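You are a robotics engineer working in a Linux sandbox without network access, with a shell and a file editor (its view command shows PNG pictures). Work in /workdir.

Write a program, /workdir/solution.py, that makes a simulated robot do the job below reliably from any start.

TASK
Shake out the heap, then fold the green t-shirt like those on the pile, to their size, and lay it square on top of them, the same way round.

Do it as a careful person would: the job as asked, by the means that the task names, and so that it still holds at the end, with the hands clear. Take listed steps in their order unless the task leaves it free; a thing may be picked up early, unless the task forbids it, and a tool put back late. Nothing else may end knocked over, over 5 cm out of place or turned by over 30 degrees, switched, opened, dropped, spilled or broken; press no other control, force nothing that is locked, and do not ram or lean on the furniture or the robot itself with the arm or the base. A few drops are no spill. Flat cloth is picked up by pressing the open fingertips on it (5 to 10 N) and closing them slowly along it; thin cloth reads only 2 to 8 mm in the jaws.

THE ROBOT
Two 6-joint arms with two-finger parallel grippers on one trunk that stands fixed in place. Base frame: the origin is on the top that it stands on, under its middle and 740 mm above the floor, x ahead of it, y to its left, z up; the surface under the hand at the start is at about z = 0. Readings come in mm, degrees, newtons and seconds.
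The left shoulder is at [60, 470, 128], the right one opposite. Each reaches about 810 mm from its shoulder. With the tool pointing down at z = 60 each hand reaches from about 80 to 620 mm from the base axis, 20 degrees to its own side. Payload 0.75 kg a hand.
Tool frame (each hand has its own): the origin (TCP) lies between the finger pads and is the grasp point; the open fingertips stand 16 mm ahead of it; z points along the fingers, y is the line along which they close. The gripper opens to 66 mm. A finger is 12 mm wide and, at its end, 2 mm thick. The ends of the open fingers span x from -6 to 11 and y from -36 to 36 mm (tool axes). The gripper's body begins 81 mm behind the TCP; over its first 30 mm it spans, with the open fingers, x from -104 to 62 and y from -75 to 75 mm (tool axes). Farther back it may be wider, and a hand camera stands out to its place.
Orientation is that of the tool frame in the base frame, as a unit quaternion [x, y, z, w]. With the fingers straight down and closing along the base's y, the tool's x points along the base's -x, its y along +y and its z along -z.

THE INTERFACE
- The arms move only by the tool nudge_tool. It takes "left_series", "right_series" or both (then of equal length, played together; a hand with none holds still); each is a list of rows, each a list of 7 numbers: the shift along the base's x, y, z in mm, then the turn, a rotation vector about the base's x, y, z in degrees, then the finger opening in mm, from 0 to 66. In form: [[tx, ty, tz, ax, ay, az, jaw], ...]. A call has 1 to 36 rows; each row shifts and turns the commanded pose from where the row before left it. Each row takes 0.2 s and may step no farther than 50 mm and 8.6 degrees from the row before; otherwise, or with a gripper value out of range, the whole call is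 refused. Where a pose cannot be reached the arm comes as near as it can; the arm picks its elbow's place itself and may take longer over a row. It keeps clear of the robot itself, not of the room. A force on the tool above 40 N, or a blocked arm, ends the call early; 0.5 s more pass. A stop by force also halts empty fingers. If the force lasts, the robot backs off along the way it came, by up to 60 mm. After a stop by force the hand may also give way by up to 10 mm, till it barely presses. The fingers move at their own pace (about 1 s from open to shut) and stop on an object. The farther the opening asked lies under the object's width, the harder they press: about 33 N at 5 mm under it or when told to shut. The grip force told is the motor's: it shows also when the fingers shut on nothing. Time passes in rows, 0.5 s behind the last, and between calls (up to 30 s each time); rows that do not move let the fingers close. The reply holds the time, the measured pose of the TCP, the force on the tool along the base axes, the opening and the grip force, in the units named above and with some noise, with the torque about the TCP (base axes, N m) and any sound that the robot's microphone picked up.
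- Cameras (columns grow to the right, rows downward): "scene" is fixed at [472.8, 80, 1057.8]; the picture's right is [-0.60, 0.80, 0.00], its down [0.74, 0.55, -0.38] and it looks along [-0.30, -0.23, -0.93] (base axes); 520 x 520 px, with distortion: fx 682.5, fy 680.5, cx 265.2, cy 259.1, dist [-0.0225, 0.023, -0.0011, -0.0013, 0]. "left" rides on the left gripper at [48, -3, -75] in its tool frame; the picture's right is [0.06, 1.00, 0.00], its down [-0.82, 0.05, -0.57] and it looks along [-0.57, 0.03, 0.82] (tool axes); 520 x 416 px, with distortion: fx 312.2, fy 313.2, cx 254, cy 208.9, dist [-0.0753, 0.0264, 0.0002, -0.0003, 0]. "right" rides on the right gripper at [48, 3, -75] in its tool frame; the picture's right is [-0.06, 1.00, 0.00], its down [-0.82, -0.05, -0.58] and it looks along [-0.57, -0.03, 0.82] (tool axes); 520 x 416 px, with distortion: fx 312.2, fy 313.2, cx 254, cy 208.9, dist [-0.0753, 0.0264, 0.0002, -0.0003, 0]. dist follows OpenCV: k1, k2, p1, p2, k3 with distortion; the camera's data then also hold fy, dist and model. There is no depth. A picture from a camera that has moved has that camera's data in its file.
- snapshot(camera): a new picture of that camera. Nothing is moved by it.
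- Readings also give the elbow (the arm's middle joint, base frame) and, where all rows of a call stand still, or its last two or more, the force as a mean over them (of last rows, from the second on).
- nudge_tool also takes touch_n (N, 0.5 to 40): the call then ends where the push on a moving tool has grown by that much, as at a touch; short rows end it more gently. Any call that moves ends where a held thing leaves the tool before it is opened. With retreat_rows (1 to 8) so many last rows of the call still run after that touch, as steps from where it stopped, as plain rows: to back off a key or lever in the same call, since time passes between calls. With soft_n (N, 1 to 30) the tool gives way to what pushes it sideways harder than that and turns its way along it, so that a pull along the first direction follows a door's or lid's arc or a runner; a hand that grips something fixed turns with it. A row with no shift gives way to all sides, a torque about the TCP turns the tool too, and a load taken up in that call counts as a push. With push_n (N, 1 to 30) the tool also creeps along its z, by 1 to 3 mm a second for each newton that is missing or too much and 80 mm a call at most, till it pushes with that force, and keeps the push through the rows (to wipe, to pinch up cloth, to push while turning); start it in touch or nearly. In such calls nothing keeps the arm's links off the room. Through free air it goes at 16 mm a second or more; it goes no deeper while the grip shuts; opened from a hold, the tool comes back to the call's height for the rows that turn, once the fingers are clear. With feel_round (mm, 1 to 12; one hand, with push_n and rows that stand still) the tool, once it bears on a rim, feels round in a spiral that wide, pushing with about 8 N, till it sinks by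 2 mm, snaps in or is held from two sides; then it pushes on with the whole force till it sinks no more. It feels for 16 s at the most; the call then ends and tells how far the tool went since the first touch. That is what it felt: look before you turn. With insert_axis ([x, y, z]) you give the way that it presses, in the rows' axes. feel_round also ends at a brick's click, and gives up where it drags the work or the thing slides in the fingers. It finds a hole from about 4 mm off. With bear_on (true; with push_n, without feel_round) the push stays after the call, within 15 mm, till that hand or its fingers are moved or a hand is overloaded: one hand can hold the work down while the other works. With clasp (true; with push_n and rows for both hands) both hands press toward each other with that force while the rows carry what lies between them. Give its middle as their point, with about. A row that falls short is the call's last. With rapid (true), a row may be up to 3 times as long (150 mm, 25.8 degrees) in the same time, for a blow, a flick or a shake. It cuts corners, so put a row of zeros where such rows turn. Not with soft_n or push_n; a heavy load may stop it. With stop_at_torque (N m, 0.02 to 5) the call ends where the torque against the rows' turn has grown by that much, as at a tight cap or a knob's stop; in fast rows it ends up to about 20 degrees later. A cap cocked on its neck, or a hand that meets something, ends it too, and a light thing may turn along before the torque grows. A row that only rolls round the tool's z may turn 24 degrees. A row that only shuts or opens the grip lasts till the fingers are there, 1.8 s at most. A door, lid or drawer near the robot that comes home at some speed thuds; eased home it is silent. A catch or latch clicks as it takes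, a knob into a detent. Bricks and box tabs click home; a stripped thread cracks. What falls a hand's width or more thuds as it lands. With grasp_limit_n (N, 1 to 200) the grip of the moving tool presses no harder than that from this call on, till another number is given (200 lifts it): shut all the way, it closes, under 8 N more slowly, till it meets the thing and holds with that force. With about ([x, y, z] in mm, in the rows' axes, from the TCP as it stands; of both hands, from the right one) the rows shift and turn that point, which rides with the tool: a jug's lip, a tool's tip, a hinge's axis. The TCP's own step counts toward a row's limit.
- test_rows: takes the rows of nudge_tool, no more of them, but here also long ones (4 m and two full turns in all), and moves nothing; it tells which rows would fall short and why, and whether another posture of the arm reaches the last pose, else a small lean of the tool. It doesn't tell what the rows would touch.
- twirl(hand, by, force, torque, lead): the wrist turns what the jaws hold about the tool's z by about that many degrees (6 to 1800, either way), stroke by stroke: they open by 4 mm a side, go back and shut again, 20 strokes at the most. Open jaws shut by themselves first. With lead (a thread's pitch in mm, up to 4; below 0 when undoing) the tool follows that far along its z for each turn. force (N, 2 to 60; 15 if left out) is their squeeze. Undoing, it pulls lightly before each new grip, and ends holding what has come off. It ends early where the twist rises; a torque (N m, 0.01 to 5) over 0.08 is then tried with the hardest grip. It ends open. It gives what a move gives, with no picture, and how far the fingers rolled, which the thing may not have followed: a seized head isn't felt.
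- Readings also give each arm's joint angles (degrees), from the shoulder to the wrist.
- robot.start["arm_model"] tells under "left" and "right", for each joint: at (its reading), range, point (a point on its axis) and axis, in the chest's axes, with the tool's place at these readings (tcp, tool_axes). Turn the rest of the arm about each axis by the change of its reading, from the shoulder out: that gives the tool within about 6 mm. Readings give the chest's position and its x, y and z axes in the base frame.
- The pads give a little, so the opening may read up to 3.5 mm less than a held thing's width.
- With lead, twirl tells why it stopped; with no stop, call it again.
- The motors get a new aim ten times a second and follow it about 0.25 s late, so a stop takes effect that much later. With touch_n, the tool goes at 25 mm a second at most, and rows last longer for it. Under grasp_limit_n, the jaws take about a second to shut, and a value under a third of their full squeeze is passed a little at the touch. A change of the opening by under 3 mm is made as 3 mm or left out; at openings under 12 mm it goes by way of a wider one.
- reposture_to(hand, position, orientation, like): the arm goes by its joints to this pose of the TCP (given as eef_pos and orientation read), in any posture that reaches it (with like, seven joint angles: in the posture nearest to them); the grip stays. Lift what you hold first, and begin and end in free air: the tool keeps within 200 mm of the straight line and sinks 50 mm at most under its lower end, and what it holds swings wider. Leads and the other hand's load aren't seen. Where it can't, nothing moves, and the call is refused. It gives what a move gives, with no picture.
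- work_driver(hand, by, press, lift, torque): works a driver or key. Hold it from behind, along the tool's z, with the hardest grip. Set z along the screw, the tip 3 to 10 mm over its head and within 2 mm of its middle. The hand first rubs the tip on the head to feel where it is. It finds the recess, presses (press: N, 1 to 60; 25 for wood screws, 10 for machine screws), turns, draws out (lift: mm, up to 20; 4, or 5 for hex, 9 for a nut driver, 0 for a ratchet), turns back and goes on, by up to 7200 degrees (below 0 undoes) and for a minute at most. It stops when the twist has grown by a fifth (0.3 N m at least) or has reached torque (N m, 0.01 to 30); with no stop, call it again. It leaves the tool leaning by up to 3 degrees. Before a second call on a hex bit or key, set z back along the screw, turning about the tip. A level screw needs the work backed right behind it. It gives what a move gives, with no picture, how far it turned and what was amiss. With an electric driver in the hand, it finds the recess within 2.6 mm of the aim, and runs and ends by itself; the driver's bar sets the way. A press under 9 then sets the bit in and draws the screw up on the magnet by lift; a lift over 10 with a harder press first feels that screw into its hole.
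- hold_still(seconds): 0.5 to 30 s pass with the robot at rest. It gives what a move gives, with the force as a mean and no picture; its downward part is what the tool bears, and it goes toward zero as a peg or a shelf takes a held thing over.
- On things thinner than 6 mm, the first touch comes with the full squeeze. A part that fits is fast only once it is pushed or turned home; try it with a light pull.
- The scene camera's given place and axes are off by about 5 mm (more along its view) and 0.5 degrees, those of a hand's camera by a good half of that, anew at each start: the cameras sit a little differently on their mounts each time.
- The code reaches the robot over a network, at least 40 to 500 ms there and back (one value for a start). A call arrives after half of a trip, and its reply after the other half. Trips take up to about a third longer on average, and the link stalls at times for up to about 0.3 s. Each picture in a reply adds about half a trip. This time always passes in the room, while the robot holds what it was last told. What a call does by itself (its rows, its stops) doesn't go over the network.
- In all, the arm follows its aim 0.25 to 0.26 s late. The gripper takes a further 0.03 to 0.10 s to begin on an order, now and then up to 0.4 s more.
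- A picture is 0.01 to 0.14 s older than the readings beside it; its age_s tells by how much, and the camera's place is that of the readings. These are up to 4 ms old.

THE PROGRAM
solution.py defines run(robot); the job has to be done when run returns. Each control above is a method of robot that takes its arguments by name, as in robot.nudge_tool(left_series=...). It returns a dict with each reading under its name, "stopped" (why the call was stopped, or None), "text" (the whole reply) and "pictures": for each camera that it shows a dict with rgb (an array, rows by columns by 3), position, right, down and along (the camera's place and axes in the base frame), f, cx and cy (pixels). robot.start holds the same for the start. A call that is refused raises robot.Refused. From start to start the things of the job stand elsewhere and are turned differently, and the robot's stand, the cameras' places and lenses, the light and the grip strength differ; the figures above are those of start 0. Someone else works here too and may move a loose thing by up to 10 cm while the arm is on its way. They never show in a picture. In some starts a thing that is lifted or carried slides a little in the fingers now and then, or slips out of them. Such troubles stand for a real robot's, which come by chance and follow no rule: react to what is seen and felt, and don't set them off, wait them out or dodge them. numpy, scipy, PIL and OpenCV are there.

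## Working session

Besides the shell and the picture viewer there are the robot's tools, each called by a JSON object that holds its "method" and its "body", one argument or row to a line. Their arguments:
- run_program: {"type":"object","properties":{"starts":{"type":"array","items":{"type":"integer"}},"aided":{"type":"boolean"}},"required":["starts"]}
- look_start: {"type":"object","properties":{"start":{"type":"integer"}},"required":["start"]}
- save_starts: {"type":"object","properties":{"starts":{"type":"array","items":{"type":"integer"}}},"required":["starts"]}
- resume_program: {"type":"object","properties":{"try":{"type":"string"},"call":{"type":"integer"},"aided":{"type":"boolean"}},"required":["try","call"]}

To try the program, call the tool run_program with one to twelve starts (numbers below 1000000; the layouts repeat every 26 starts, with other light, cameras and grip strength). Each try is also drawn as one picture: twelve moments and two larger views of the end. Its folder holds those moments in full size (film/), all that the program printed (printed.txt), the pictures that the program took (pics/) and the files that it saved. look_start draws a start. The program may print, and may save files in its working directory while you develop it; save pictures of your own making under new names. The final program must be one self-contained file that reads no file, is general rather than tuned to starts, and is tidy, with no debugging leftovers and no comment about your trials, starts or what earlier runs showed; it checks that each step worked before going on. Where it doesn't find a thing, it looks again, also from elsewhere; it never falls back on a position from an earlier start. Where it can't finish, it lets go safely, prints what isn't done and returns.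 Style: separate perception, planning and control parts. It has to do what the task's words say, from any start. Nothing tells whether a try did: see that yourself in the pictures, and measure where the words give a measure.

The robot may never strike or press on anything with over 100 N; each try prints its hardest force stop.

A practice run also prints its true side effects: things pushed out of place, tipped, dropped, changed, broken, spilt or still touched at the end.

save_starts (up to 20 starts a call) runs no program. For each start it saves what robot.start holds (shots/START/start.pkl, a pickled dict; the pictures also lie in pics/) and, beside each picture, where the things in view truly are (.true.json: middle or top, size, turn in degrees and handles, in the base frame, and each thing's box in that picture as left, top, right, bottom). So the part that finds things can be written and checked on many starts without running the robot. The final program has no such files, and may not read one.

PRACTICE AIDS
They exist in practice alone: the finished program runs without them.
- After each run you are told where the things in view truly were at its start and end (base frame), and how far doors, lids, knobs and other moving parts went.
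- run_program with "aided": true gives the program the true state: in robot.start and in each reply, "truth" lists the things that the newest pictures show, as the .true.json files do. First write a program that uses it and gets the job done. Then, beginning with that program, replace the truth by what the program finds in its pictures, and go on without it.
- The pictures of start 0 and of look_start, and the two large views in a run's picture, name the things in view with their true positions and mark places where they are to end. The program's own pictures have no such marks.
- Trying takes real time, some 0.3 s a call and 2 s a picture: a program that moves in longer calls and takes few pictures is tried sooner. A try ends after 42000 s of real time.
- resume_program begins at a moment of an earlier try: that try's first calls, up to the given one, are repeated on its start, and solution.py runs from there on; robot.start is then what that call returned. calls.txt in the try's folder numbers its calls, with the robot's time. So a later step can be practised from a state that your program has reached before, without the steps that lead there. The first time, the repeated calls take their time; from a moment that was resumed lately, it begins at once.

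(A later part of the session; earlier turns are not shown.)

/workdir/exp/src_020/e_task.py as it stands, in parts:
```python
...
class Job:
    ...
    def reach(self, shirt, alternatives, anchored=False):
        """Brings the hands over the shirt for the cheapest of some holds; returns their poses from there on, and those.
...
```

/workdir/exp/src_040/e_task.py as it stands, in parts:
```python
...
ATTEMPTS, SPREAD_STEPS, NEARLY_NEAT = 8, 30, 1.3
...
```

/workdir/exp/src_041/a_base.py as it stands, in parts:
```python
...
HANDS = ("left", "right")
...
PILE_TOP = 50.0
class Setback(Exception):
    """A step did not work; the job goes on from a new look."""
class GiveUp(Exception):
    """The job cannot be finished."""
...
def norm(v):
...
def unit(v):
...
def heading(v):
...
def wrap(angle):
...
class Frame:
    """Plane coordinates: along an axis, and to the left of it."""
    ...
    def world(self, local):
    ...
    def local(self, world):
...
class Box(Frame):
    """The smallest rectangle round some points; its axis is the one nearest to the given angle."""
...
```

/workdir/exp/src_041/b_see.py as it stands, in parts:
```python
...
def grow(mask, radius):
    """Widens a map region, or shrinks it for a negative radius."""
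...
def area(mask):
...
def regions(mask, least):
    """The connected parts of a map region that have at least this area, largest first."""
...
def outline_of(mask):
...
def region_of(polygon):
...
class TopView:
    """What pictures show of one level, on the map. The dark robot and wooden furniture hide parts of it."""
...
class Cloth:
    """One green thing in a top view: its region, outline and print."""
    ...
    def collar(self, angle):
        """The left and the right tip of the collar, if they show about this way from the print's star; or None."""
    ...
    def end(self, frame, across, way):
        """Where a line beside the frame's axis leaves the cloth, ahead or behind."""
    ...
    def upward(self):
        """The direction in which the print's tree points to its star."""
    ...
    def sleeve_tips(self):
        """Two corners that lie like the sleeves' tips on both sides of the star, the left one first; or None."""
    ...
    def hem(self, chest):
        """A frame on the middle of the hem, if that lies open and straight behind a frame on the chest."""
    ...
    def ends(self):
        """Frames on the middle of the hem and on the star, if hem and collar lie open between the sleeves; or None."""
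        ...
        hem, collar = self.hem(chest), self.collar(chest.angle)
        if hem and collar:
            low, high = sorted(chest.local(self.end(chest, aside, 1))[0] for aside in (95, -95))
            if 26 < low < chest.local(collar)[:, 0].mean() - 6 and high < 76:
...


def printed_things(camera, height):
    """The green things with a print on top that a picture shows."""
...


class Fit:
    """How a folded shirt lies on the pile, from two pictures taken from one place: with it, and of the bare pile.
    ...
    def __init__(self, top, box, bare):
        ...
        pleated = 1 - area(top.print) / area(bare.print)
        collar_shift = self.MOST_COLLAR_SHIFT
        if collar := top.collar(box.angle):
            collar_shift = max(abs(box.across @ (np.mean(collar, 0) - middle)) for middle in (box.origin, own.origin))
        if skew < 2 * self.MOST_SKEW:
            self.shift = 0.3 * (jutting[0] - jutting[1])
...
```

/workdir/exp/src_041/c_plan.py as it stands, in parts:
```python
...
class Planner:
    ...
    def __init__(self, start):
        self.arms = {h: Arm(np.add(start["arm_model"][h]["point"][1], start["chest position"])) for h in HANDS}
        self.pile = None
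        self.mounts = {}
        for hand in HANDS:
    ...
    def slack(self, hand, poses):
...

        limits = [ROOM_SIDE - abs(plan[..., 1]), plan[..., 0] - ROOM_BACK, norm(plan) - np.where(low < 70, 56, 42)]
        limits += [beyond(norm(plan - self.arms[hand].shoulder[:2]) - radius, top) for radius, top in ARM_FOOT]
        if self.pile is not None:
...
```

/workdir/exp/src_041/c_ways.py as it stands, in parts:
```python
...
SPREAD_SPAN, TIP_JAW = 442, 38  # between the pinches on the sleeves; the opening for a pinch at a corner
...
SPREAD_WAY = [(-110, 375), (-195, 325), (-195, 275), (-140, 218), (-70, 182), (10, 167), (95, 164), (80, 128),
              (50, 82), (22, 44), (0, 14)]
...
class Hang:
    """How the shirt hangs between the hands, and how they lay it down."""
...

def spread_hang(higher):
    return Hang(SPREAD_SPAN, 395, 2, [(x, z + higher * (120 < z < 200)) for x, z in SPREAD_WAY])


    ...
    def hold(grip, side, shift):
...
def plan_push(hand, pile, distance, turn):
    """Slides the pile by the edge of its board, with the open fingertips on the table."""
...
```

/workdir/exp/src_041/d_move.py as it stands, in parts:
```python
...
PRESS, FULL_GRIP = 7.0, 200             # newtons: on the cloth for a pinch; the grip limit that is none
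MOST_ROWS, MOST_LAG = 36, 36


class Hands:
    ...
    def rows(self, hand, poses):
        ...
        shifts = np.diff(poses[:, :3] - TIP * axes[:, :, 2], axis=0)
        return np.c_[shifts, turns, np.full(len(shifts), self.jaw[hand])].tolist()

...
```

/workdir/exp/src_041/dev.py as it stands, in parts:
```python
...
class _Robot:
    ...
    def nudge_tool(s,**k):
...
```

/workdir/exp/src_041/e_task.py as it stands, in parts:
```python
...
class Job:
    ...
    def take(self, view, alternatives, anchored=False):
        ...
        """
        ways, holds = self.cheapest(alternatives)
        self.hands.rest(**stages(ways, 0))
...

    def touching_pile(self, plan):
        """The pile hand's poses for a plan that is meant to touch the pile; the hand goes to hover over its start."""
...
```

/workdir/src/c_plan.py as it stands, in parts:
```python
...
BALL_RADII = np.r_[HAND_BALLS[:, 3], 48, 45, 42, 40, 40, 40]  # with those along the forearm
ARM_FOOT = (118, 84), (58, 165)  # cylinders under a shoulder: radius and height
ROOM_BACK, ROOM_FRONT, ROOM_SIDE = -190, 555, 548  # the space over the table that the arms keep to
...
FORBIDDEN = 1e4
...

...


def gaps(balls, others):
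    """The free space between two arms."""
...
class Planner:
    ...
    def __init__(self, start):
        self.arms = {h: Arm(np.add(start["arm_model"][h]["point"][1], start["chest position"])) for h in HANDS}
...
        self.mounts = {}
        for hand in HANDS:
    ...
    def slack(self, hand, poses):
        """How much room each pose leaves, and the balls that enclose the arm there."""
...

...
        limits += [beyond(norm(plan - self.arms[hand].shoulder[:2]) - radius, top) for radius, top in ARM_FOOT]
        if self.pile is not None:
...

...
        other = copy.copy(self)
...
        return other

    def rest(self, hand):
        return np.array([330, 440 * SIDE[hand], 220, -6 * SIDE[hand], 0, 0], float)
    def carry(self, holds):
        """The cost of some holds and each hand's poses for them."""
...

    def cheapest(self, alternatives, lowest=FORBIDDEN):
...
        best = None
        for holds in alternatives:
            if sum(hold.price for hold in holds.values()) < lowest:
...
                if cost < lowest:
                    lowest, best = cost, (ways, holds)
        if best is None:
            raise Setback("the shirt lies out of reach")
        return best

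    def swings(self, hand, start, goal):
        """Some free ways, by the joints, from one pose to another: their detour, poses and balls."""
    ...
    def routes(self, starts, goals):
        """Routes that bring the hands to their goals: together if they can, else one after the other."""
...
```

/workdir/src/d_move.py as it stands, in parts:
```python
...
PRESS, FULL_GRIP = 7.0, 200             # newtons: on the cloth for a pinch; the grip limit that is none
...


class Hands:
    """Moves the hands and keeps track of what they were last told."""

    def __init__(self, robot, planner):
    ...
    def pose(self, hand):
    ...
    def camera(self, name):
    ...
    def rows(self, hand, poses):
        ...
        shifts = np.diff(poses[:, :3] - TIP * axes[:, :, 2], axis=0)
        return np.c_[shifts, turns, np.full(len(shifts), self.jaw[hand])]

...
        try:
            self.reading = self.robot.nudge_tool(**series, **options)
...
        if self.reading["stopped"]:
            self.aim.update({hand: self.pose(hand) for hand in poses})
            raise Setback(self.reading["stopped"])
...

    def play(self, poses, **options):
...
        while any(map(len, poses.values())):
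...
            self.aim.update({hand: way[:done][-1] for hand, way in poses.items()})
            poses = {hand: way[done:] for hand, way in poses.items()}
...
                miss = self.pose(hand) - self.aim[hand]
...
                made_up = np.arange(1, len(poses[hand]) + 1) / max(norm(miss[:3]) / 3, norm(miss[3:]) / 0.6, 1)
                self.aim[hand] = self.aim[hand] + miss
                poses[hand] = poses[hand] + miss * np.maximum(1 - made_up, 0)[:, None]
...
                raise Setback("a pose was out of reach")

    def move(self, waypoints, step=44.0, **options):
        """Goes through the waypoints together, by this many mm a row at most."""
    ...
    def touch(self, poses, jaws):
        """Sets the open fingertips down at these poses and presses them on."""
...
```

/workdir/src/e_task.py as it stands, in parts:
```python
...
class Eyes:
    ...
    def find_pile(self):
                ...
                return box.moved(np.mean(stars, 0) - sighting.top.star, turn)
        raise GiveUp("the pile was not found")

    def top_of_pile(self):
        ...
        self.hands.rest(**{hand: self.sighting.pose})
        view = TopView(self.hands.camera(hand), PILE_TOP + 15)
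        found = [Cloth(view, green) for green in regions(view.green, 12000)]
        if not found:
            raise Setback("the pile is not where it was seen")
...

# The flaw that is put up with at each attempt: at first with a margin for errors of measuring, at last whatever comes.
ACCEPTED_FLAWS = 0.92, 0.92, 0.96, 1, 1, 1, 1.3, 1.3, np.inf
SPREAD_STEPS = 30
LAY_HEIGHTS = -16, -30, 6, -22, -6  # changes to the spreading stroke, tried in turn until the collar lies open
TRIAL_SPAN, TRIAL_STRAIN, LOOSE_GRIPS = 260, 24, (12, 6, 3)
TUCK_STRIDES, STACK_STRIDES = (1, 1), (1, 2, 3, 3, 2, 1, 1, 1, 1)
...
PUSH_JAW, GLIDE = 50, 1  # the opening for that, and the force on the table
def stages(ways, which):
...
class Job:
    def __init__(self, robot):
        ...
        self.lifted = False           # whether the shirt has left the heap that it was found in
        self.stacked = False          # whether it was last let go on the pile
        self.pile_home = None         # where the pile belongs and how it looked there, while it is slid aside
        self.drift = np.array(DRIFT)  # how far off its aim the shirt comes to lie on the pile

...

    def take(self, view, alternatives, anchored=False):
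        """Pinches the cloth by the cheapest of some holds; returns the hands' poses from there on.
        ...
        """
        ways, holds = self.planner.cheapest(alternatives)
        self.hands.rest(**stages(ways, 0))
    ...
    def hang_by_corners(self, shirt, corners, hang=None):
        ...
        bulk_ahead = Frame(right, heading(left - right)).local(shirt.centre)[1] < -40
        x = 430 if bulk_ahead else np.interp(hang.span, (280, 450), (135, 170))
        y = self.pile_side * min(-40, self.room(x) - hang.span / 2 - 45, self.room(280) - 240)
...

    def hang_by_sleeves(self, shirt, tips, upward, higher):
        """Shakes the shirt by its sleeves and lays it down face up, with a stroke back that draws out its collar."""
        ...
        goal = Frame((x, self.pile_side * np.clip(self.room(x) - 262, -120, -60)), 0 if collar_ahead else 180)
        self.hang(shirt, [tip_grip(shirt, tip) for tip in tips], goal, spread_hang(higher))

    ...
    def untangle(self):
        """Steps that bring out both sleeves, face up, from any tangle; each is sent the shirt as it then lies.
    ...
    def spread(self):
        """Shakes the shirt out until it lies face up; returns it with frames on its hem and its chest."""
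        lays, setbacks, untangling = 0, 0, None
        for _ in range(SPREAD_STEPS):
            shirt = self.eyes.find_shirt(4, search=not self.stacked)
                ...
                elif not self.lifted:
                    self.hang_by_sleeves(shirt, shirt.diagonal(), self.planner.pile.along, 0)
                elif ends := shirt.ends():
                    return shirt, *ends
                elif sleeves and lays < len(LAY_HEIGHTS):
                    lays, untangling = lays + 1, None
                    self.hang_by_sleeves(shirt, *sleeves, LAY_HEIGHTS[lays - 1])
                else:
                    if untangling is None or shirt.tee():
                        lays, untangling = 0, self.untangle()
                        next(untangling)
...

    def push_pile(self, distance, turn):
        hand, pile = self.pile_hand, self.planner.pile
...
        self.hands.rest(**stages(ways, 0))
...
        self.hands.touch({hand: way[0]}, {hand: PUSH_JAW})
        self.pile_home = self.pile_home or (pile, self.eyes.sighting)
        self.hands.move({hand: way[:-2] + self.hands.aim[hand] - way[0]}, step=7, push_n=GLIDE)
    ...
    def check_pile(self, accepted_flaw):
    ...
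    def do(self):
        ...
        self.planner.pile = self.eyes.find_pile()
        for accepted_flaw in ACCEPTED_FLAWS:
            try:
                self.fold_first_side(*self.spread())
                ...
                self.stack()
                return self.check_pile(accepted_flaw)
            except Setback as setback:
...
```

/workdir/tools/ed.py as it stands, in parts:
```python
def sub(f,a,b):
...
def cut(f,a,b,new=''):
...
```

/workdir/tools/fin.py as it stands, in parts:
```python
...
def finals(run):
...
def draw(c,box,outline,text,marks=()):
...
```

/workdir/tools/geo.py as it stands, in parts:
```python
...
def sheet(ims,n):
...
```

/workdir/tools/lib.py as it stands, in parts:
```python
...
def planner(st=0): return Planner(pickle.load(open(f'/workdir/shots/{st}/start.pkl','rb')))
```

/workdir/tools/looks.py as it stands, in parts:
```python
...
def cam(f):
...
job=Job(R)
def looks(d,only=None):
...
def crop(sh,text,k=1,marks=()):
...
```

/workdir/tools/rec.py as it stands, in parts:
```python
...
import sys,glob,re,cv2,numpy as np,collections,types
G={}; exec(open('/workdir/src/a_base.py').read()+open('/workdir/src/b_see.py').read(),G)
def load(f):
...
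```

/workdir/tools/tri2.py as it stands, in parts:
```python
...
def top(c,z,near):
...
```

View /workdir/view/a.png

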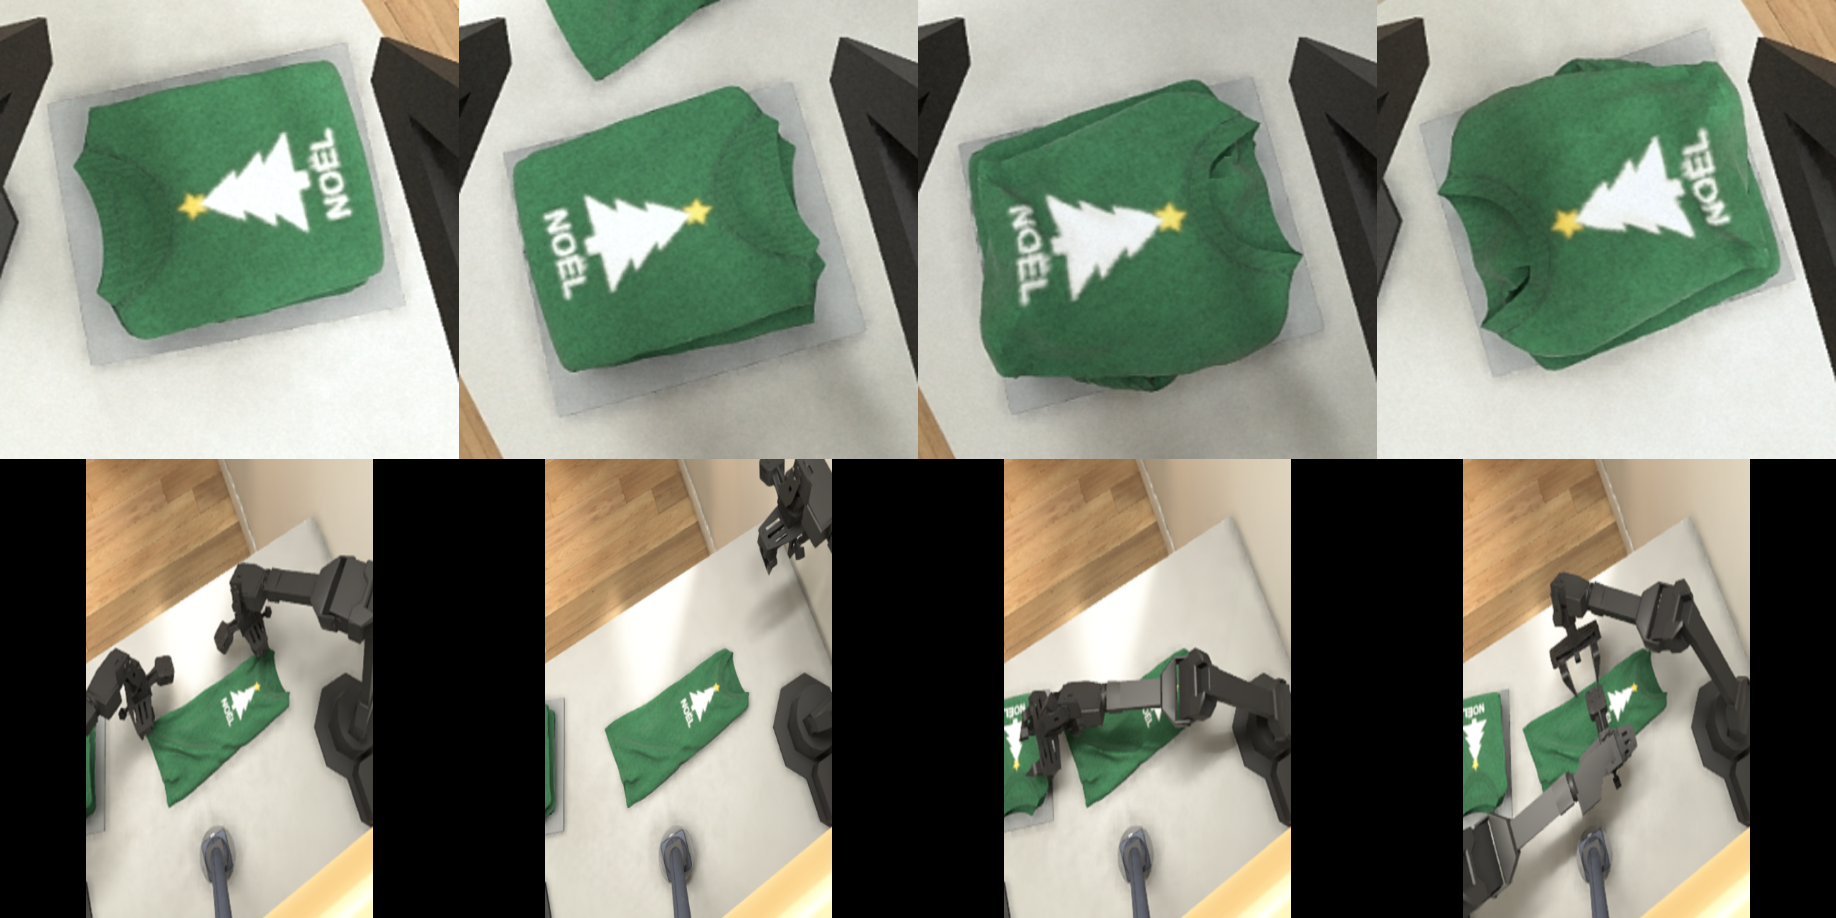

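```bash
cd /workdir/tools; export OMP_NUM_THREADS=1; cat ed.py; diff -rq ../src ../exp/src_041; cat > _e.py <<'E'
from ed import *
# control
sub('d_move.py','''MOST_ROWS, MOST_LAG = 36, 36
''','''MOST_ROWS, LONGEST_ROW, MOST_LAG = 36, (49.8, 8.55), 36
''')
cut('d_move.py','''    def play(self''','''    def move(self''','''    def send(self, poses, **options):
        """Sends one row for each pose; returns the rows that fell short as (hand, row, mm, degrees)."""
        series = {hand + "_series": self.rows(hand, way).tolist() for hand, way in poses.items()}
        try:
            self.reading = self.robot.nudge_tool(**series, **options)
        except self.robot.Refused as refusal:
            raise Setback(refusal) from refusal
        if self.reading["stopped"]:
            self.aim.update({hand: self.pose(hand) for hand in poses})
            raise Setback(self.reading["stopped"])
        return [(hand, int(row), float(gap), float(angle or 0))
                for hand, row, gap, angle in re.findall(SHORTFALL, self.reading["text"])]

    def play(self, poses, **options):
        """Goes through the poses. A hand that falls short of one goes on from there, and catches up by degrees."""
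        while any(map(len, poses.values())):
            steps = np.vstack([self.rows(hand, way) for hand, way in poses.items()])[:, :6].reshape(-1, 2, 3)
            if (norm(steps) > LONGEST_ROW).any() and "rapid" not in options:
                poses = {hand: halved(self.aim[hand], way) for hand, way in poses.items()}
            shortfalls = self.send({hand: way[:MOST_ROWS] for hand, way in poses.items()}, **options)
            done = min((row for _, row, _, _ in shortfalls), default=MOST_ROWS)
            self.aim.update({hand: way[:done][-1] for hand, way in poses.items()})
            poses = {hand: way[done:] for hand, way in poses.items()}
            for hand, _, gap, _ in shortfalls:
                miss = self.pose(hand) - self.aim[hand]
                miss = np.r_[gap * unit(miss[:3]), wrap(miss[3:])]
                made_up = np.arange(1, len(poses[hand]) + 1) / max(norm(miss[:3]) / 3, norm(miss[3:]) / 0.6, 1)
                self.aim[hand] = self.aim[hand] + miss
                poses[hand] = poses[hand] + miss * np.maximum(1 - made_up, 0)[:, None]
            if any(gap > 40 or angle > 30 for _, _, gap, angle in shortfalls):
                raise Setback("a pose was out of reach")

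''')
sub('d_move.py','''np.full(len(shifts), self.jaw[hand])].tolist()''','''np.full(len(shifts), self.jaw[hand])]''')
sub('d_move.py','''

class Hands:''','''SHORTFALL = r"(left|right) hand out of reach\\D*(\\d+).*?short by ([\\d.]+)(?: mm and ([\\d.]+))?"


class Hands:''')
sub('c_plan.py','''def gaps(balls''','''def halved(start, poses):
    """The way from a start through some poses, in twice as many steps."""
    twice = np.repeat(poses, 2, axis=0)
    return (twice + np.vstack([start, twice[:-1]])) / 2


def gaps(balls''')
# room for the push
sub('c_plan.py','''        self.pile = None
''','''        self.pile, self.room_side = None, ROOM_SIDE
''')
sub('c_plan.py','''        limits = [ROOM_SIDE - abs(plan[..., 1]), plan[..., 0] - ROOM_BACK, norm(plan) - np.where(low < 70, 56, 42)]
''','''        limits = [self.room_side - abs(plan[..., 1]), plan[..., 0] - ROOM_BACK, norm(plan) - np.where(low < 70, 56, 42)]
''')
sub('c_plan.py','''    def rest(self, hand):''','''    def for_pushing(self):
        """A planner that lets a hand touch the pile, and lean out to the side as far as the arms' feet reach."""
        other = copy.copy(self)
        other.pile, other.room_side = None, self.arms["left"].shoulder[1] + ARM_FOOT[0][0]
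        return other

    def rest(self, hand):''')
sub('c_plan.py','''    def swings(self''','''    def cheapest(self, alternatives, lowest=FORBIDDEN):
        """The hands' poses for the cheapest of some alternative holds, and these holds."""
        best = None
        for holds in alternatives:
            if sum(hold.price for hold in holds.values()) < lowest:
                cost, ways = self.carry(holds)
                if cost < lowest:
                    lowest, best = cost, (ways, holds)
        if best is None:
            raise Setback("the shirt lies out of reach")
        return best

    def swings(self''')
cut('e_task.py','''    def cheapest(self''','''    def take(self''','')
s=open('/workdir/src/e_task.py').read().replace('self.cheapest(','self.planner.cheapest('); open('/workdir/src/e_task.py','w').write(s)
cut('e_task.py','''    def touching_pile(self''','''        self.pile_home = self.pile_home or''','''    def push_pile(self, distance, turn):
        hand, pile = self.pile_hand, self.planner.pile
        ways = self.planner.for_pushing().cheapest(plan_push(hand, pile, distance, turn))[0]
        self.hands.rest(**stages(ways, 0))
        self.hands.move(stages(ways, 1))
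        way = ways[hand][2:]
        self.hands.touch({hand: way[0]}, {hand: PUSH_JAW})
''')
E
python3 _e.py; sed -n 1,12p ../src/d_move.py; grep -n "def push_pile" -A16 ../src/e_task.py
```

```text
def sub(f,a,b):
    f='/workdir/src/'+f; s=open(f).read(); assert s.count(a)==1,(f,s.count(a),a[:60]); open(f,'w').write(s.replace(a,b))
def cut(f,a,b,new=''):
    f='/workdir/src/'+f; s=open(f).read(); i=s.index(a); j=s.index(b,i+1) if b else len(s); open(f,'w').write(s[:i]+new+s[j:])

# ----------------------------------------------------------------------------- control

OPEN, EMPTY, RELEASE = 66.0, 1.0, 12.0  # openings: the widest, the most that empty fingers read, what frees the cloth
PRESS, FULL_GRIP = 7.0, 200             # newtons: on the cloth for a pinch; the grip limit that is none
MOST_ROWS, LONGEST_ROW, MOST_LAG = 36, (49.8, 8.55), 36
SHORTFALL = r"(left|right) hand out of reach\D*(\d+).*?short by ([\d.]+)(?: mm and ([\d.]+))?"


class Hands:
    """Moves the hands and keeps track of what they were last told."""

425:    def push_pile(self, distance, turn):
426-        hand, pile = self.pile_hand, self.planner.pile
427-        ways = self.planner.for_pushing().cheapest(plan_push(hand, pile, distance, turn))[0]
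428-        self.hands.rest(**stages(ways, 0))
429-        self.hands.move(stages(ways, 1))
430-        way = ways[hand][2:]
431-        self.hands.touch({hand: way[0]}, {hand: PUSH_JAW})
432-        self.pile_home = self.pile_home or (pile, self.eyes.sighting)
433-        self.hands.move({hand: way[:-2] + self.hands.aim[hand] - way[0]}, step=7, push_n=GLIDE)
434-        self.planner.pile = slid(pile, distance, turn)
435-        self.hands.ease([hand])
436-        self.hands.move({hand: np.vstack([way[-2:], shifted(way[-1], (0, 0, 50))])})
437-
438-    def push_needed(self, fold):
439-        """How the pile has to slide and turn for the hand from the other side to reach over it."""
440-        pile = self.planner.pile
441-        way = -self.pile_side * np.sign(pile.across[1])
```

```bash
cd /workdir/tools; export OMP_NUM_THREADS=1; cat > _e.py <<'E'
from ed import *
cut('b_see.py','''def printed_things(''','''class Fit''','''def green_things(view, least):
    """The green things of at least this area in a view; those that touch only at a corner are told apart."""
    for green in regions(view.green, least):
        cores = regions(grow(region_of(outline_of(green)), -30), 2000) or [green]
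        nearest = np.argmin([cv2.distanceTransform(np.uint8(~core), cv2.DIST_L2, 5) for core in cores], axis=0)
        yield from (Cloth(view, green & (nearest == i)) for i in np.unique(nearest[green]))


def printed_things(camera, height):
    """The green things with a print on top that a picture shows."""
    return [cloth for cloth in green_things(TopView(camera, height), 8000) if area(cloth.print) > 1800]


''')
sub('e_task.py','''        view = TopView(self.hands.camera(hand), PILE_TOP + 15)
        found = [Cloth(view, green) for green in regions(view.green, 12000)]
''','''        found = list(green_things(TopView(self.hands.camera(hand), PILE_TOP + 15), 12000))
''')
sub('e_task.py','''raise GiveUp("the pile was not found")''','''raise Setback("the pile was not found")''')
sub('b_see.py','''        if hem and collar:
''','''        if hem and collar and abs(wrap(hem.angle - chest.angle)) < 25:
''')
E
python3 _e.py; cat > _c.py <<'E'
from looks import *
P=pics('/workdir/runs/041_start402782')
for n,f in P:
    if 440<n<486:
        c=cam(f); print(n,f[-8:-4],[(Box(t.outline,180).size.round(),Box(t.outline,180).origin.round(),round(Box(t.outline,180).angle),len(t.hidden)) for t in printed_things(c,38)])
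E
python3 _c.py; cat > _c2.py <<'E'
from fin import *
from geo import sheet
ims=[];n=0
for run in('036','037','038','039','040'):
  for id,s,strip,b0,box,t,c in finals(run):
    n+=1
    if t.star is not None and not t.collar(box.angle): ims.append(draw(c,box,b0.outline,id))
print(n,len(ims))
if ims: cv2.imwrite('/workdir/view/b.png',sheet(ims,6))
E
python3 _c2.py
```

```text
448 left [(array([359., 211.]), array([273., 206.]), 199, 408)]
450 left [(array([222., 183.]), array([332., 239.]), 196, 151)]
452 left [(array([230., 181.]), array([330., 240.]), 198, 177)]
454 left [(array([228., 181.]), array([319., 244.]), 196, 27), (array([175., 323.]), array([200., -26.]), 181, 682)]
456 cene [(array([184., 416.]), array([200., -66.]), 180, 0), (array([230., 186.]), array([333., 248.]), 196, 0)]
458 left []
459 left []
460 ight []
462 left [(array([329., 217.]), array([305., 222.]), 224, 570)]
464 left [(array([177., 399.]), array([214., -58.]), 181, 201), (array([220., 187.]), array([329., 240.]), 197, 0)]
466 left [(array([222., 184.]), array([323., 239.]), 196, 65)]
468 left [(array([358., 224.]), array([274., 199.]), 199, 472)]
470 left [(array([224., 182.]), array([331., 239.]), 196, 215)]
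472 ight [(array([154., 236.]), array([ 233., -156.]), 180, 522)]
474 ight [(array([156., 300.]), array([ 226., -111.]), 179, 371)]
477 ight [(array([180., 394.]), array([206., -73.]), 180, 155)]
479 ight [(array([181., 401.]), array([198., -65.]), 178, 161)]
481 ight [(array([178., 400.]), array([207., -74.]), 180, 583)]
483 left [(array([243., 178.]), array([323., 240.]), 195, 224)]
485 left [(array([239., 346.]), array([309., 206.]), 139, 399)]
74 13
```

View /workdir/view/b.png

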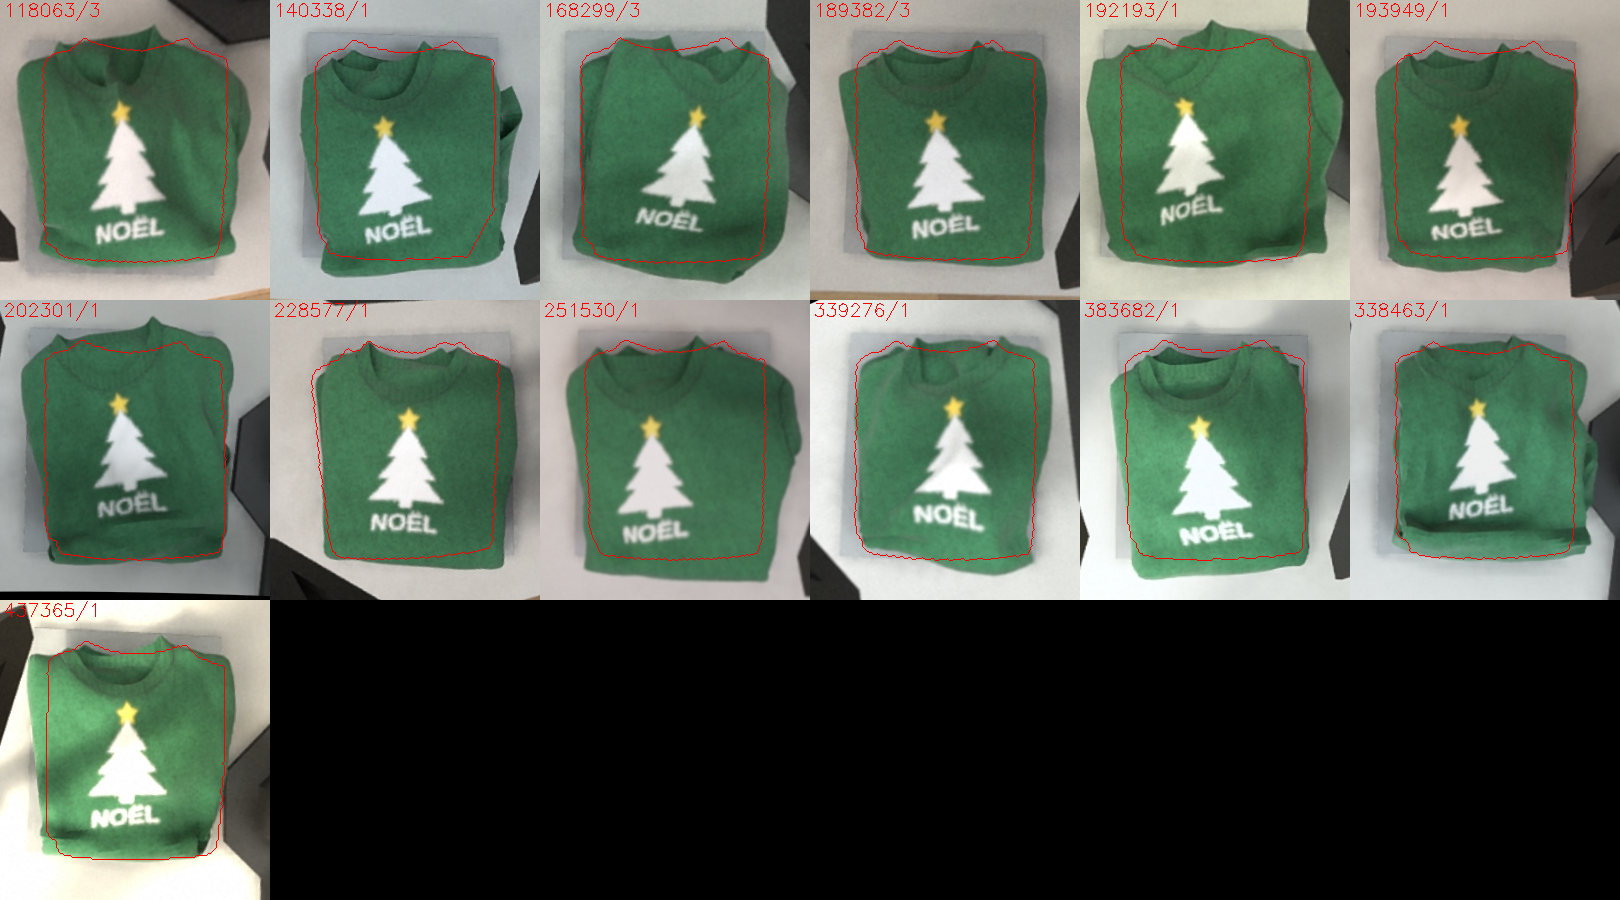

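```bash
cd /workdir/tools; export OMP_NUM_THREADS=1; cat > _e.py <<'E'
from ed import *
sub('b_see.py','''        collar_shift = self.MOST_COLLAR_SHIFT
        if collar := top.collar(box.angle):
            collar_shift = max(abs(box.across @ (np.mean(collar, 0) - middle)) for middle in (box.origin, own.origin))
''','''        neck = np.mean(top.collar(box.angle) or [top.star], axis=0)
        collar_shift = max(abs(box.across @ (neck - middle)) for middle in (box.origin, own.origin))
''')
sub('c_ways.py','''def spread_hang(higher):
    return Hang(SPREAD_SPAN, 395, 2, [(x, z + higher * (120 < z < 200)) for x, z in SPREAD_WAY])
''','''def spread_hang(higher=0, overshoot=1.0):
    way = [(x * overshoot if x > 0 else x, z + higher * (120 < z < 200)) for x, z in SPREAD_WAY]
    return Hang(SPREAD_SPAN, 395, 2, way)
''')
sub('e_task.py','''# The flaw that is put up with at each attempt: at first with a margin for errors of measuring, at last whatever comes.
ACCEPTED_FLAWS = 0.92, 0.92, 0.96, 1, 1, 1, 1.3, 1.3, np.inf
SPREAD_STEPS = 30
LAY_HEIGHTS = -16, -30, 6, -22, -6  # changes to the spreading stroke, tried in turn until the collar lies open
''','''ATTEMPTS, SPREAD_STEPS = 16, 60
# The flaw that is put up with at each stacking: at first with a margin for errors of measuring, at last whatever comes.
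ACCEPTED_FLAWS = 0.94, 0.96, 1, 1, 1, 1.15, 1.3
# How much higher the spreading stroke goes and how far past its end: tried in turn until the shoulders lie free.
LAY_STROKES = (-16, 0.95), (-16, 0.7), (-30, 1), (-16, 0.45), (6, 0.85), (-24, 0.7)
''')
sub('e_task.py','''def hang_by_sleeves(self, shirt, tips, upward, higher):''','''def hang_by_sleeves(self, shirt, tips, upward, stroke=()):''')
sub('e_task.py','''goal, spread_hang(higher))''','''goal, spread_hang(*stroke))''')
sub('e_task.py','''self.planner.pile.along, 0)''','''self.planner.pile.along)''')
sub('e_task.py','''        lays, setbacks, untangling = 0, 0, None
''','''        setbacks, untangling = 0, None
''')
sub('e_task.py','''                elif sleeves and lays < len(LAY_HEIGHTS):
                    lays, untangling = lays + 1, None
                    self.hang_by_sleeves(shirt, *sleeves, LAY_HEIGHTS[lays - 1])
''','''                elif sleeves and self.lays < len(LAY_STROKES):
                    self.lays, untangling = self.lays + 1, None
                    self.hang_by_sleeves(shirt, *sleeves, LAY_STROKES[self.lays - 1])
''')
sub('e_task.py','''                        lays, untangling = 0, self.untangle()''','''                        self.lays, untangling = 0, self.untangle()''')
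sub('e_task.py','''        self.stacked = False          # whether it was last let go on the pile
''','''        self.stacked = False          # whether it was last let go on the pile
        self.lays = 0                 # how often it was laid anew by its sleeves since it was last tangled
''')
sub('e_task.py','''x = 430 if bulk_ahead''','''x = 410 if bulk_ahead''')
sub('e_task.py','''        for accepted_flaw in ACCEPTED_FLAWS:
''','''        flaws = iter(ACCEPTED_FLAWS)
        for spare_attempts in reversed(range(ATTEMPTS)):
''')
sub('e_task.py','''return self.check_pile(accepted_flaw)''','''return self.check_pile(next(flaws, np.inf) if spare_attempts > 1 else np.inf)''')
E
python3 _e.py; awk 'length>120{print FILENAME": "FNR}' ../src/?_*.py; cat > _c.py <<'E'
from looks import *
np.set_printoptions(suppress=True,linewidth=170)
for L in (11,3,4,0,6,10,13,14,16,18,20,22,25):
    T=[t for k in range(L,46,26) for c in('scene','left') for t in json.load(open(f'/workdir/shots/{k}/pics/000_{c}.true.json'))['things']]
    t=[t for t in T if t['name'].startswith('folded') and t['centre'][2]>30][0]
    a=t['yaw']+90; pile=Box(Frame(t['centre'][:2],a).world([(110,91),(-110,91),(-110,-91),(110,-91)]),a)
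    job.planner.pile=pile; d,turn=(90,0) if L==11 else (45,-min(13.5,np.clip(wrap(a-180)+14,0,28)))
    o=[]
    for side in(548,588):
        p=job.planner.for_pushing(); p.room_side=side; w=p.cheapest(plan_push('left',pile,d,turn))[0]['left']; b=p.slack('left',w)[1]; o.append((np.c_[w[:,:2],wrap(w[:,3:])].round()[2].astype(int).tolist(),round((b[...,1]+BALL_RADII).max())))
    rest={h:job.planner.rest(h) for h in HANDS}
    print(L,pile.origin,round(a),o,len(job.planner.routes(rest,{'left':w[0]})))
E
python3 _c.py; cat > _c2.py <<'E'
from looks import *
A=[]
for d in sorted(glob.glob('/workdir/runs/04*_start*')+glob.glob('/workdir/runs/039_start*')):
    N=[n for n,f in pics(d) if 'scene' in f and 20<n<50]
    for n,sh in looks(d,N):
        tips=sh and sh.sleeve_tips()
        if tips:
            across=unit(tips[0]-tips[1]); chest=Frame(sh.star,heading(sh.upward()-across*(across@sh.upward()))); hem=sh.hem(chest)
            if hem: A.append(round(wrap(hem.angle-chest.angle)))
print(sorted(A))
for n,sh in looks('/workdir/runs/041_start451265',[579]): print(sh.ends())
E
python3 _c2.py
```

```text
11 [329. 367.] 165 [([367, 507, -105, 0, -22], 529), ([367, 507, -105, 0, 0], 570)] 1
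3 [341. 308.] 188 [([365, 458, -82, 0, 0], 522), ([365, 458, -82, 0, 11], 546)] 1
4 [312. 275.] 199 [([307, 427, -71, 0, 11], 518), ([307, 427, -71, 0, 22], 553)] 1
0 [375. 288.] 190 [([393, 438, -80, 0, 11], 527), ([393, 438, -80, 0, 11], 527)] 1
6 [288. 268.] 202 [([275, 419, -68, 0, 11], 523), ([275, 419, -68, 0, 11], 523)] 1
10 [346. 314.] 178 [([390, 458, -92, 0, 0], 522), ([390, 458, -92, 0, 11], 546)] 1
13 [306. 324.] 198 [([303, 476, -72, 0, 0], 537), ([303, 476, -72, 0, 11], 561)] 1
14 [329. 338.] 203 [([313, 489, -67, 0, -11], 530), ([313, 489, -67, 0, 11], 573)] 1
16 [322. 291.] 195 [([327, 443, -75, 0, 11], 531), ([327, 443, -75, 0, 11], 531)] 1
18 [316. 279.] 196 [([319, 431, -74, 0, 11], 520), ([319, 431, -74, 0, 11], 520)] 1
20 [341. 348.] 198 [([338, 500, -72, 0, -11], 542), ([338, 500, -72, 0, 0], 561)] 1
22 [408. 308.] 177 [([452, 451, -93, 0, 11], 539), ([452, 451, -93, 0, 11], 539)] 1
25 [372. 315.] 185 [([404, 463, -85, 0, 0], 528), ([404, 463, -85, 0, 11], 551)] 1
[-5, -3, -2, -2, -2, -2, -1, -1, -1, -1, 0, 0, 0, 0, 1, 1, 1, 1, 1, 1, 2, 2, 2, 2, 3, 3, 5, 5, 5, 6]
None
```

```bash
cd /workdir/tools; export OMP_NUM_THREADS=1; python3 make.py hash '_FORCE=9'; (timeout 500 python3 fake.py 11 > /tmp/o1 2>&1 & timeout 500 python3 fake.py 1 > /tmp/o2 2>&1; wait); tail -n 8 /tmp/o1 /tmp/o2; for s in 11 1; do grep -E "^STEP|SETBACK|Error" /tmp/fk/$s/log.txt | tr '\n' ' ' | sed 's/STEP //g' | cut -c1-900; echo; grep -A3 "STEP hang_by_corners" /tmp/fk/$s/log.txt | grep -E "PLAN|cost" | cut -c1-60 | head -12; done; python3 make.py hash '_FORCE=6
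def _stop(*a): raise GiveUp("dev stop")
Job.untangle=Job.fold_first_side=_stop'
```

```text
[]
==> /tmp/o1 <==
11 t 379 cpu 44 slack -22 gap 39 pushed ['FAKE slack left -19.0 [ 343.  504.  130. -105.    0.    0.]', 'FAKE slack left -22.0 [ 368.  507.   45. -105.    0.    0.]', 'FAKE slack left -22.0 [ 368.  507.   33. -105.    0.    0.]']

==> /tmp/o2 <==
Starting over: the shirt does not lie neatly on the pile
1 t 524 cpu 89 slack -7 gap 22 plan_stacking ['FAKE slack right -7.0 [   2. -284.   77.   97.   48.   23.]', 'FAKE slack right -7.0 [   2. -284.   77.   97.   48.   23.]', 'SETBACK in check_pile : the shirt does not lie neatly on the pile']
hang_by_sleeves hang_by_sleeves hang_by_sleeves hang_by_sleeves hang_by_sleeves hang_by_sleeves hang_by_sleeves hang_by_corners hang_by_corners hang_by_sleeves fold_first_side fold_second_side stack push_pile check_pile push_pile 

PLAN_HANG ([161, -40], 180.0, 0)
  plan cost 10.9 cpu 1.4 ('l', [241, 163, -88, 0, 11], [143,
PLAN_HANG ([410, -40], 0.0, 0)
  plan cost 22.2 cpu 1.4 ('l', [174, 186, -79, 0, 0], [428, 
  plan cost 34.7 cpu 1.4 ('l', [174, 186, -64, 0, 0], [453, 
hang_by_sleeves hang_by_sleeves hang_by_sleeves hang_by_sleeves hang_by_sleeves hang_by_sleeves hang_by_sleeves hang_by_corners hang_by_corners hang_by_sleeves fold_first_side fold_second_side stack check_pile SETBACK in check_pile : the shirt does not lie neatly on the pile recover take_off_pile hang_by_corners hang_by_corners hang_by_sleeves fold_first_side fold_second_side stack check_pile 

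PLAN_HANG ([410, 66], 0.0, 0)
  plan cost 21.4 cpu 1.5 ('l', [259, 299, -92, 0, 0], [428, 
  plan cost 35.6 cpu 1.4 ('l', [259, 299, -92, 0, 0], [453, 
PLAN_HANG ([170, 119], 180.0, 0)
  plan cost 19.5 cpu 1.4 ('l', [393, 295, -128, 0, 11], [152
  plan cost 33.9 cpu 1.4 ('l', [393, 295, -128, 0, 11], [177
PLAN_HANG ([170, 119], 180.0, 0)
  plan cost 22.5 cpu 1.5 ('l', [261, 203, -87, 0, 0], [152, 
  plan cost 37.2 cpu 1.5 ('l', [261, 203, -87, 0, 0], [177, 
PLAN_HANG ([410, 66], 0.0, 0)
  plan cost 24.1 cpu 1.5 ('l', [182, 344, -49, 0, -22], [428
  plan cost 40.9 cpu 1.5 ('l', [182, 344, -49, 0, -22], [453
[]
```

{"method": "run_program", "body": {
  "starts": [451265,459911,425342,422892]
}}

```text
start 451265: the program ran to its end; ended at 268 s after 128 calls; force stops 0; side effects: none; picture: runs/042_start451265/film.png
truly, at the start (base frame, mm): green t-shirt middle [86.0, -184.0, 32.0], its own corners (two of the hem, then the upper outer ends) [[165.0, -178.0, 1.0], [92.0, -187.0, 1.0], [34.0, -86.0, 1.0], [142.0, -260.0, 1.0]], the middle of its top edge [1.0, -163.0, 5.0], 20% lying open; folded green t-shirt middle [329.0, 292.0, 39.0], turned 85.0 degrees; folded green t-shirt middle [318.0, 290.0, 18.0], turned 82.0 degrees; pile board middle [323.0, 288.0, 4.0], turned 83.0 degrees
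truly, at the end (base frame, mm): green t-shirt middle [240.0, -73.0, 8.0], its own corners (two of the hem, then the upper outer ends) [[361.0, -237.0, 2.0], [375.0, 66.0, 2.0], [231.0, 171.0, 15.0], [229.0, -291.0, 11.0]], the middle of its top edge [155.0, -65.0, 8.0], 55% lying open; folded green t-shirt middle [329.0, 292.0, 39.0], turned 85.0 degrees; folded green t-shirt middle [318.0, 290.0, 18.0], turned 82.0 degrees; pile board middle [323.0, 288.0, 4.0], turned 83.0 degrees
Not done: dev stop

start 459911: the program ran to its end; ended at 232 s after 126 calls; force stops 0; side effects: none; picture: runs/042_start459911/film.png
truly, at the start (base frame, mm): green t-shirt middle [210.0, -136.0, 32.0], its own corners (two of the hem, then the upper outer ends) [[289.0, -142.0, 1.0], [216.0, -141.0, 1.0], [174.0, -32.0, 1.0], [254.0, -220.0, 1.0]], the middle of its top edge [129.0, -103.0, 5.0], 21% lying open; folded green t-shirt middle [278.0, 294.0, 39.0], turned 81.0 degrees; folded green t-shirt middle [268.0, 296.0, 18.0], turned 78.0 degrees; pile board middle [272.0, 291.0, 4.0], turned 80.0 degrees
truly, at the end (base frame, mm): green t-shirt middle [241.0, -79.0, 8.0], its own corners (two of the hem, then the upper outer ends) [[384.0, -251.0, 5.0], [381.0, 64.0, 2.0], [224.0, 165.0, 11.0], [227.0, -294.0, 9.0]], the middle of its top edge [138.0, -72.0, 2.0], 58% lying open; folded green t-shirt middle [278.0, 294.0, 39.0], turned 81.0 degrees; folded green t-shirt middle [268.0, 296.0, 18.0], turned 78.0 degrees; pile board middle [272.0, 291.0, 4.0], turned 80.0 degrees
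Not done: dev stop

start 425342: the program ran to its end; ended at 279 s after 121 calls; force stops 0; side effects: none; picture: runs/042_start425342/film.png
truly, at the start (base frame, mm): green t-shirt middle [215.0, 146.0, 32.0], its own corners (two of the hem, then the upper outer ends) [[137.0, 137.0, 1.0], [209.0, 149.0, 1.0], [271.0, 51.0, 1.0], [156.0, 219.0, 1.0]], the middle of its top edge [301.0, 129.0, 5.0], 21% lying open; advent wreath leaflet middle [293.0, -821.0, 93.0], turned -92.0 degrees
truly, at the end (base frame, mm): green t-shirt middle [257.0, 104.0, 8.0], its own corners (two of the hem, then the upper outer ends) [[112.0, 273.0, 5.0], [111.0, -40.0, 1.0], [276.0, -144.0, 16.0], [274.0, 327.0, 9.0]], the middle of its top edge [362.0, 95.0, 2.0], 60% lying open; advent wreath leaflet middle [293.0, -821.0, 93.0], turned -92.0 degrees; folded green t-shirt middle [32.0, -204.0, 39.0], turned -82.0 degrees; folded green t-shirt middle [44.0, -193.0, 18.0], turned -85.0 degrees; pile board middle [37.0, -199.0, 4.0], turned -84.0 degrees
Not done: dev stop

start 422892: the program ran to its end; ended at 286 s after 127 calls; force stops 0; side effects: none; picture: runs/042_start422892/film.png
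truly, at the start (base frame, mm): green t-shirt middle [137.0, -160.0, 32.0], its own corners (two of the hem, then the upper outer ends) [[216.0, -147.0, 1.0], [145.0, -163.0, 1.0], [79.0, -67.0, 1.0], [200.0, -231.0, 1.0]], the middle of its top edge [52.0, -146.0, 5.0], 21% lying open; folded green t-shirt middle [293.0, 265.0, 39.0], turned 84.0 degrees; folded green t-shirt middle [283.0, 266.0, 18.0], turned 82.0 degrees; pile board middle [287.0, 261.0, 4.0], turned 83.0 degrees
truly, at the end (base frame, mm): green t-shirt middle [246.0, -94.0, 8.0], its own corners (two of the hem, then the upper outer ends) [[390.0, -260.0, 13.0], [403.0, 54.0, 2.0], [226.0, 154.0, 14.0], [228.0, -310.0, 8.0]], the middle of its top edge [138.0, -84.0, 2.0], 59% lying open; folded green t-shirt middle [293.0, 265.0, 39.0], turned 84.0 degrees; folded green t-shirt middle [283.0, 266.0, 18.0], turned 82.0 degrees; pile board middle [287.0, 261.0, 4.0], turned 83.0 degrees
Not done: dev stop
```

```bash
cd /workdir/tools; export OMP_NUM_THREADS=1; cat > _c.py <<'E'
from looks import *
ims=[]
for d in sorted(glob.glob('/workdir/runs/042_start*')):
    N=[int(n) for n in re.findall(r'LOOK #(\d+)',open(d+'/log.txt').read())][1:]; s=d[-6:]
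    for n,sh in looks(d,N):
        tips=sh.sleeve_tips(); o=''
        if tips:
            across=unit(tips[0]-tips[1]); chest=Frame(sh.star,heading(sh.upward()-across*(across@sh.upward()))); hem,col=sh.hem(chest),sh.collar(chest.angle)
            o=f"hem {hem and round(chest.local(hem.origin)[0])} col {col and chest.local(col)[:,0].round()} sh {[round(chest.local(sh.end(chest,a,1))[0]) for a in(140,95,-95,-140)]}"
        print(s,n,bool(sh.ends()),o); ims.append(crop(sh,f'{s} {n} {bool(sh.ends())}',.9))
cv2.imwrite('/workdir/view/a.png',sheet(ims,7))
E
python3 _c.py
```

```text
422892 34 False hem None col [67. 62.] sh [51, 57, 54, 50]
422892 50 True hem -135 col [80. 81.] sh [53, 55, 62, 41]
422892 65 True hem -157 col [79. 80.] sh [39, 52, 61, 34]
422892 81 True hem -153 col [85. 85.] sh [46, 61, 64, 42]
422892 96 True hem -187 col [80. 81.] sh [41, 56, 59, 36]
422892 111 False hem -119 col None sh [68, 69, 63, 55]
422892 126 True hem -179 col [83. 84.] sh [46, 61, 64, 39]
425342 28 True hem -137 col [59. 63.] sh [28, 42, 46, 38]
425342 43 True hem -154 col [67. 69.] sh [38, 52, 52, 30]
425342 58 True hem -164 col [73. 76.] sh [41, 54, 60, 37]
425342 73 True hem -154 col [76. 78.] sh [46, 57, 61, 40]
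425342 89 True hem -185 col [74. 76.] sh [38, 51, 60, 35]
425342 105 True hem -139 col [85. 83.] sh [56, 59, 63, 54]
425342 120 True hem -180 col [78. 80.] sh [42, 55, 62, 37]
451265 28 True hem -115 col [88. 87.] sh [55, 63, 67, 61]
451265 44 True hem -138 col [84. 91.] sh [63, 65, 73, 69]
451265 60 True hem -141 col [83. 88.] sh [69, 69, 67, 59]
451265 77 True hem -136 col [82. 89.] sh [65, 69, 71, 69]
451265 94 True hem -188 col [83. 89.] sh [36, 54, 68, 46]
451265 111 False hem -111 col None sh [78, 80, 83, 81]
451265 127 True hem -144 col [83. 87.] sh [64, 64, 65, 59]
459911 29 True hem -155 col [82. 84.] sh [34, 52, 54, 36]
459911 45 True hem -146 col [85. 85.] sh [44, 57, 64, 39]
459911 61 True hem -199 col [84. 84.] sh [37, 55, 65, 42]
459911 77 True hem -152 col [86. 91.] sh [52, 61, 69, 52]
459911 92 True hem -193 col [84. 83.] sh [39, 57, 64, 41]
459911 109 True hem -143 col [85. 83.] sh [52, 61, 64, 53]
459911 125 True hem -167 col [84. 84.] sh [44, 60, 65, 41]
```

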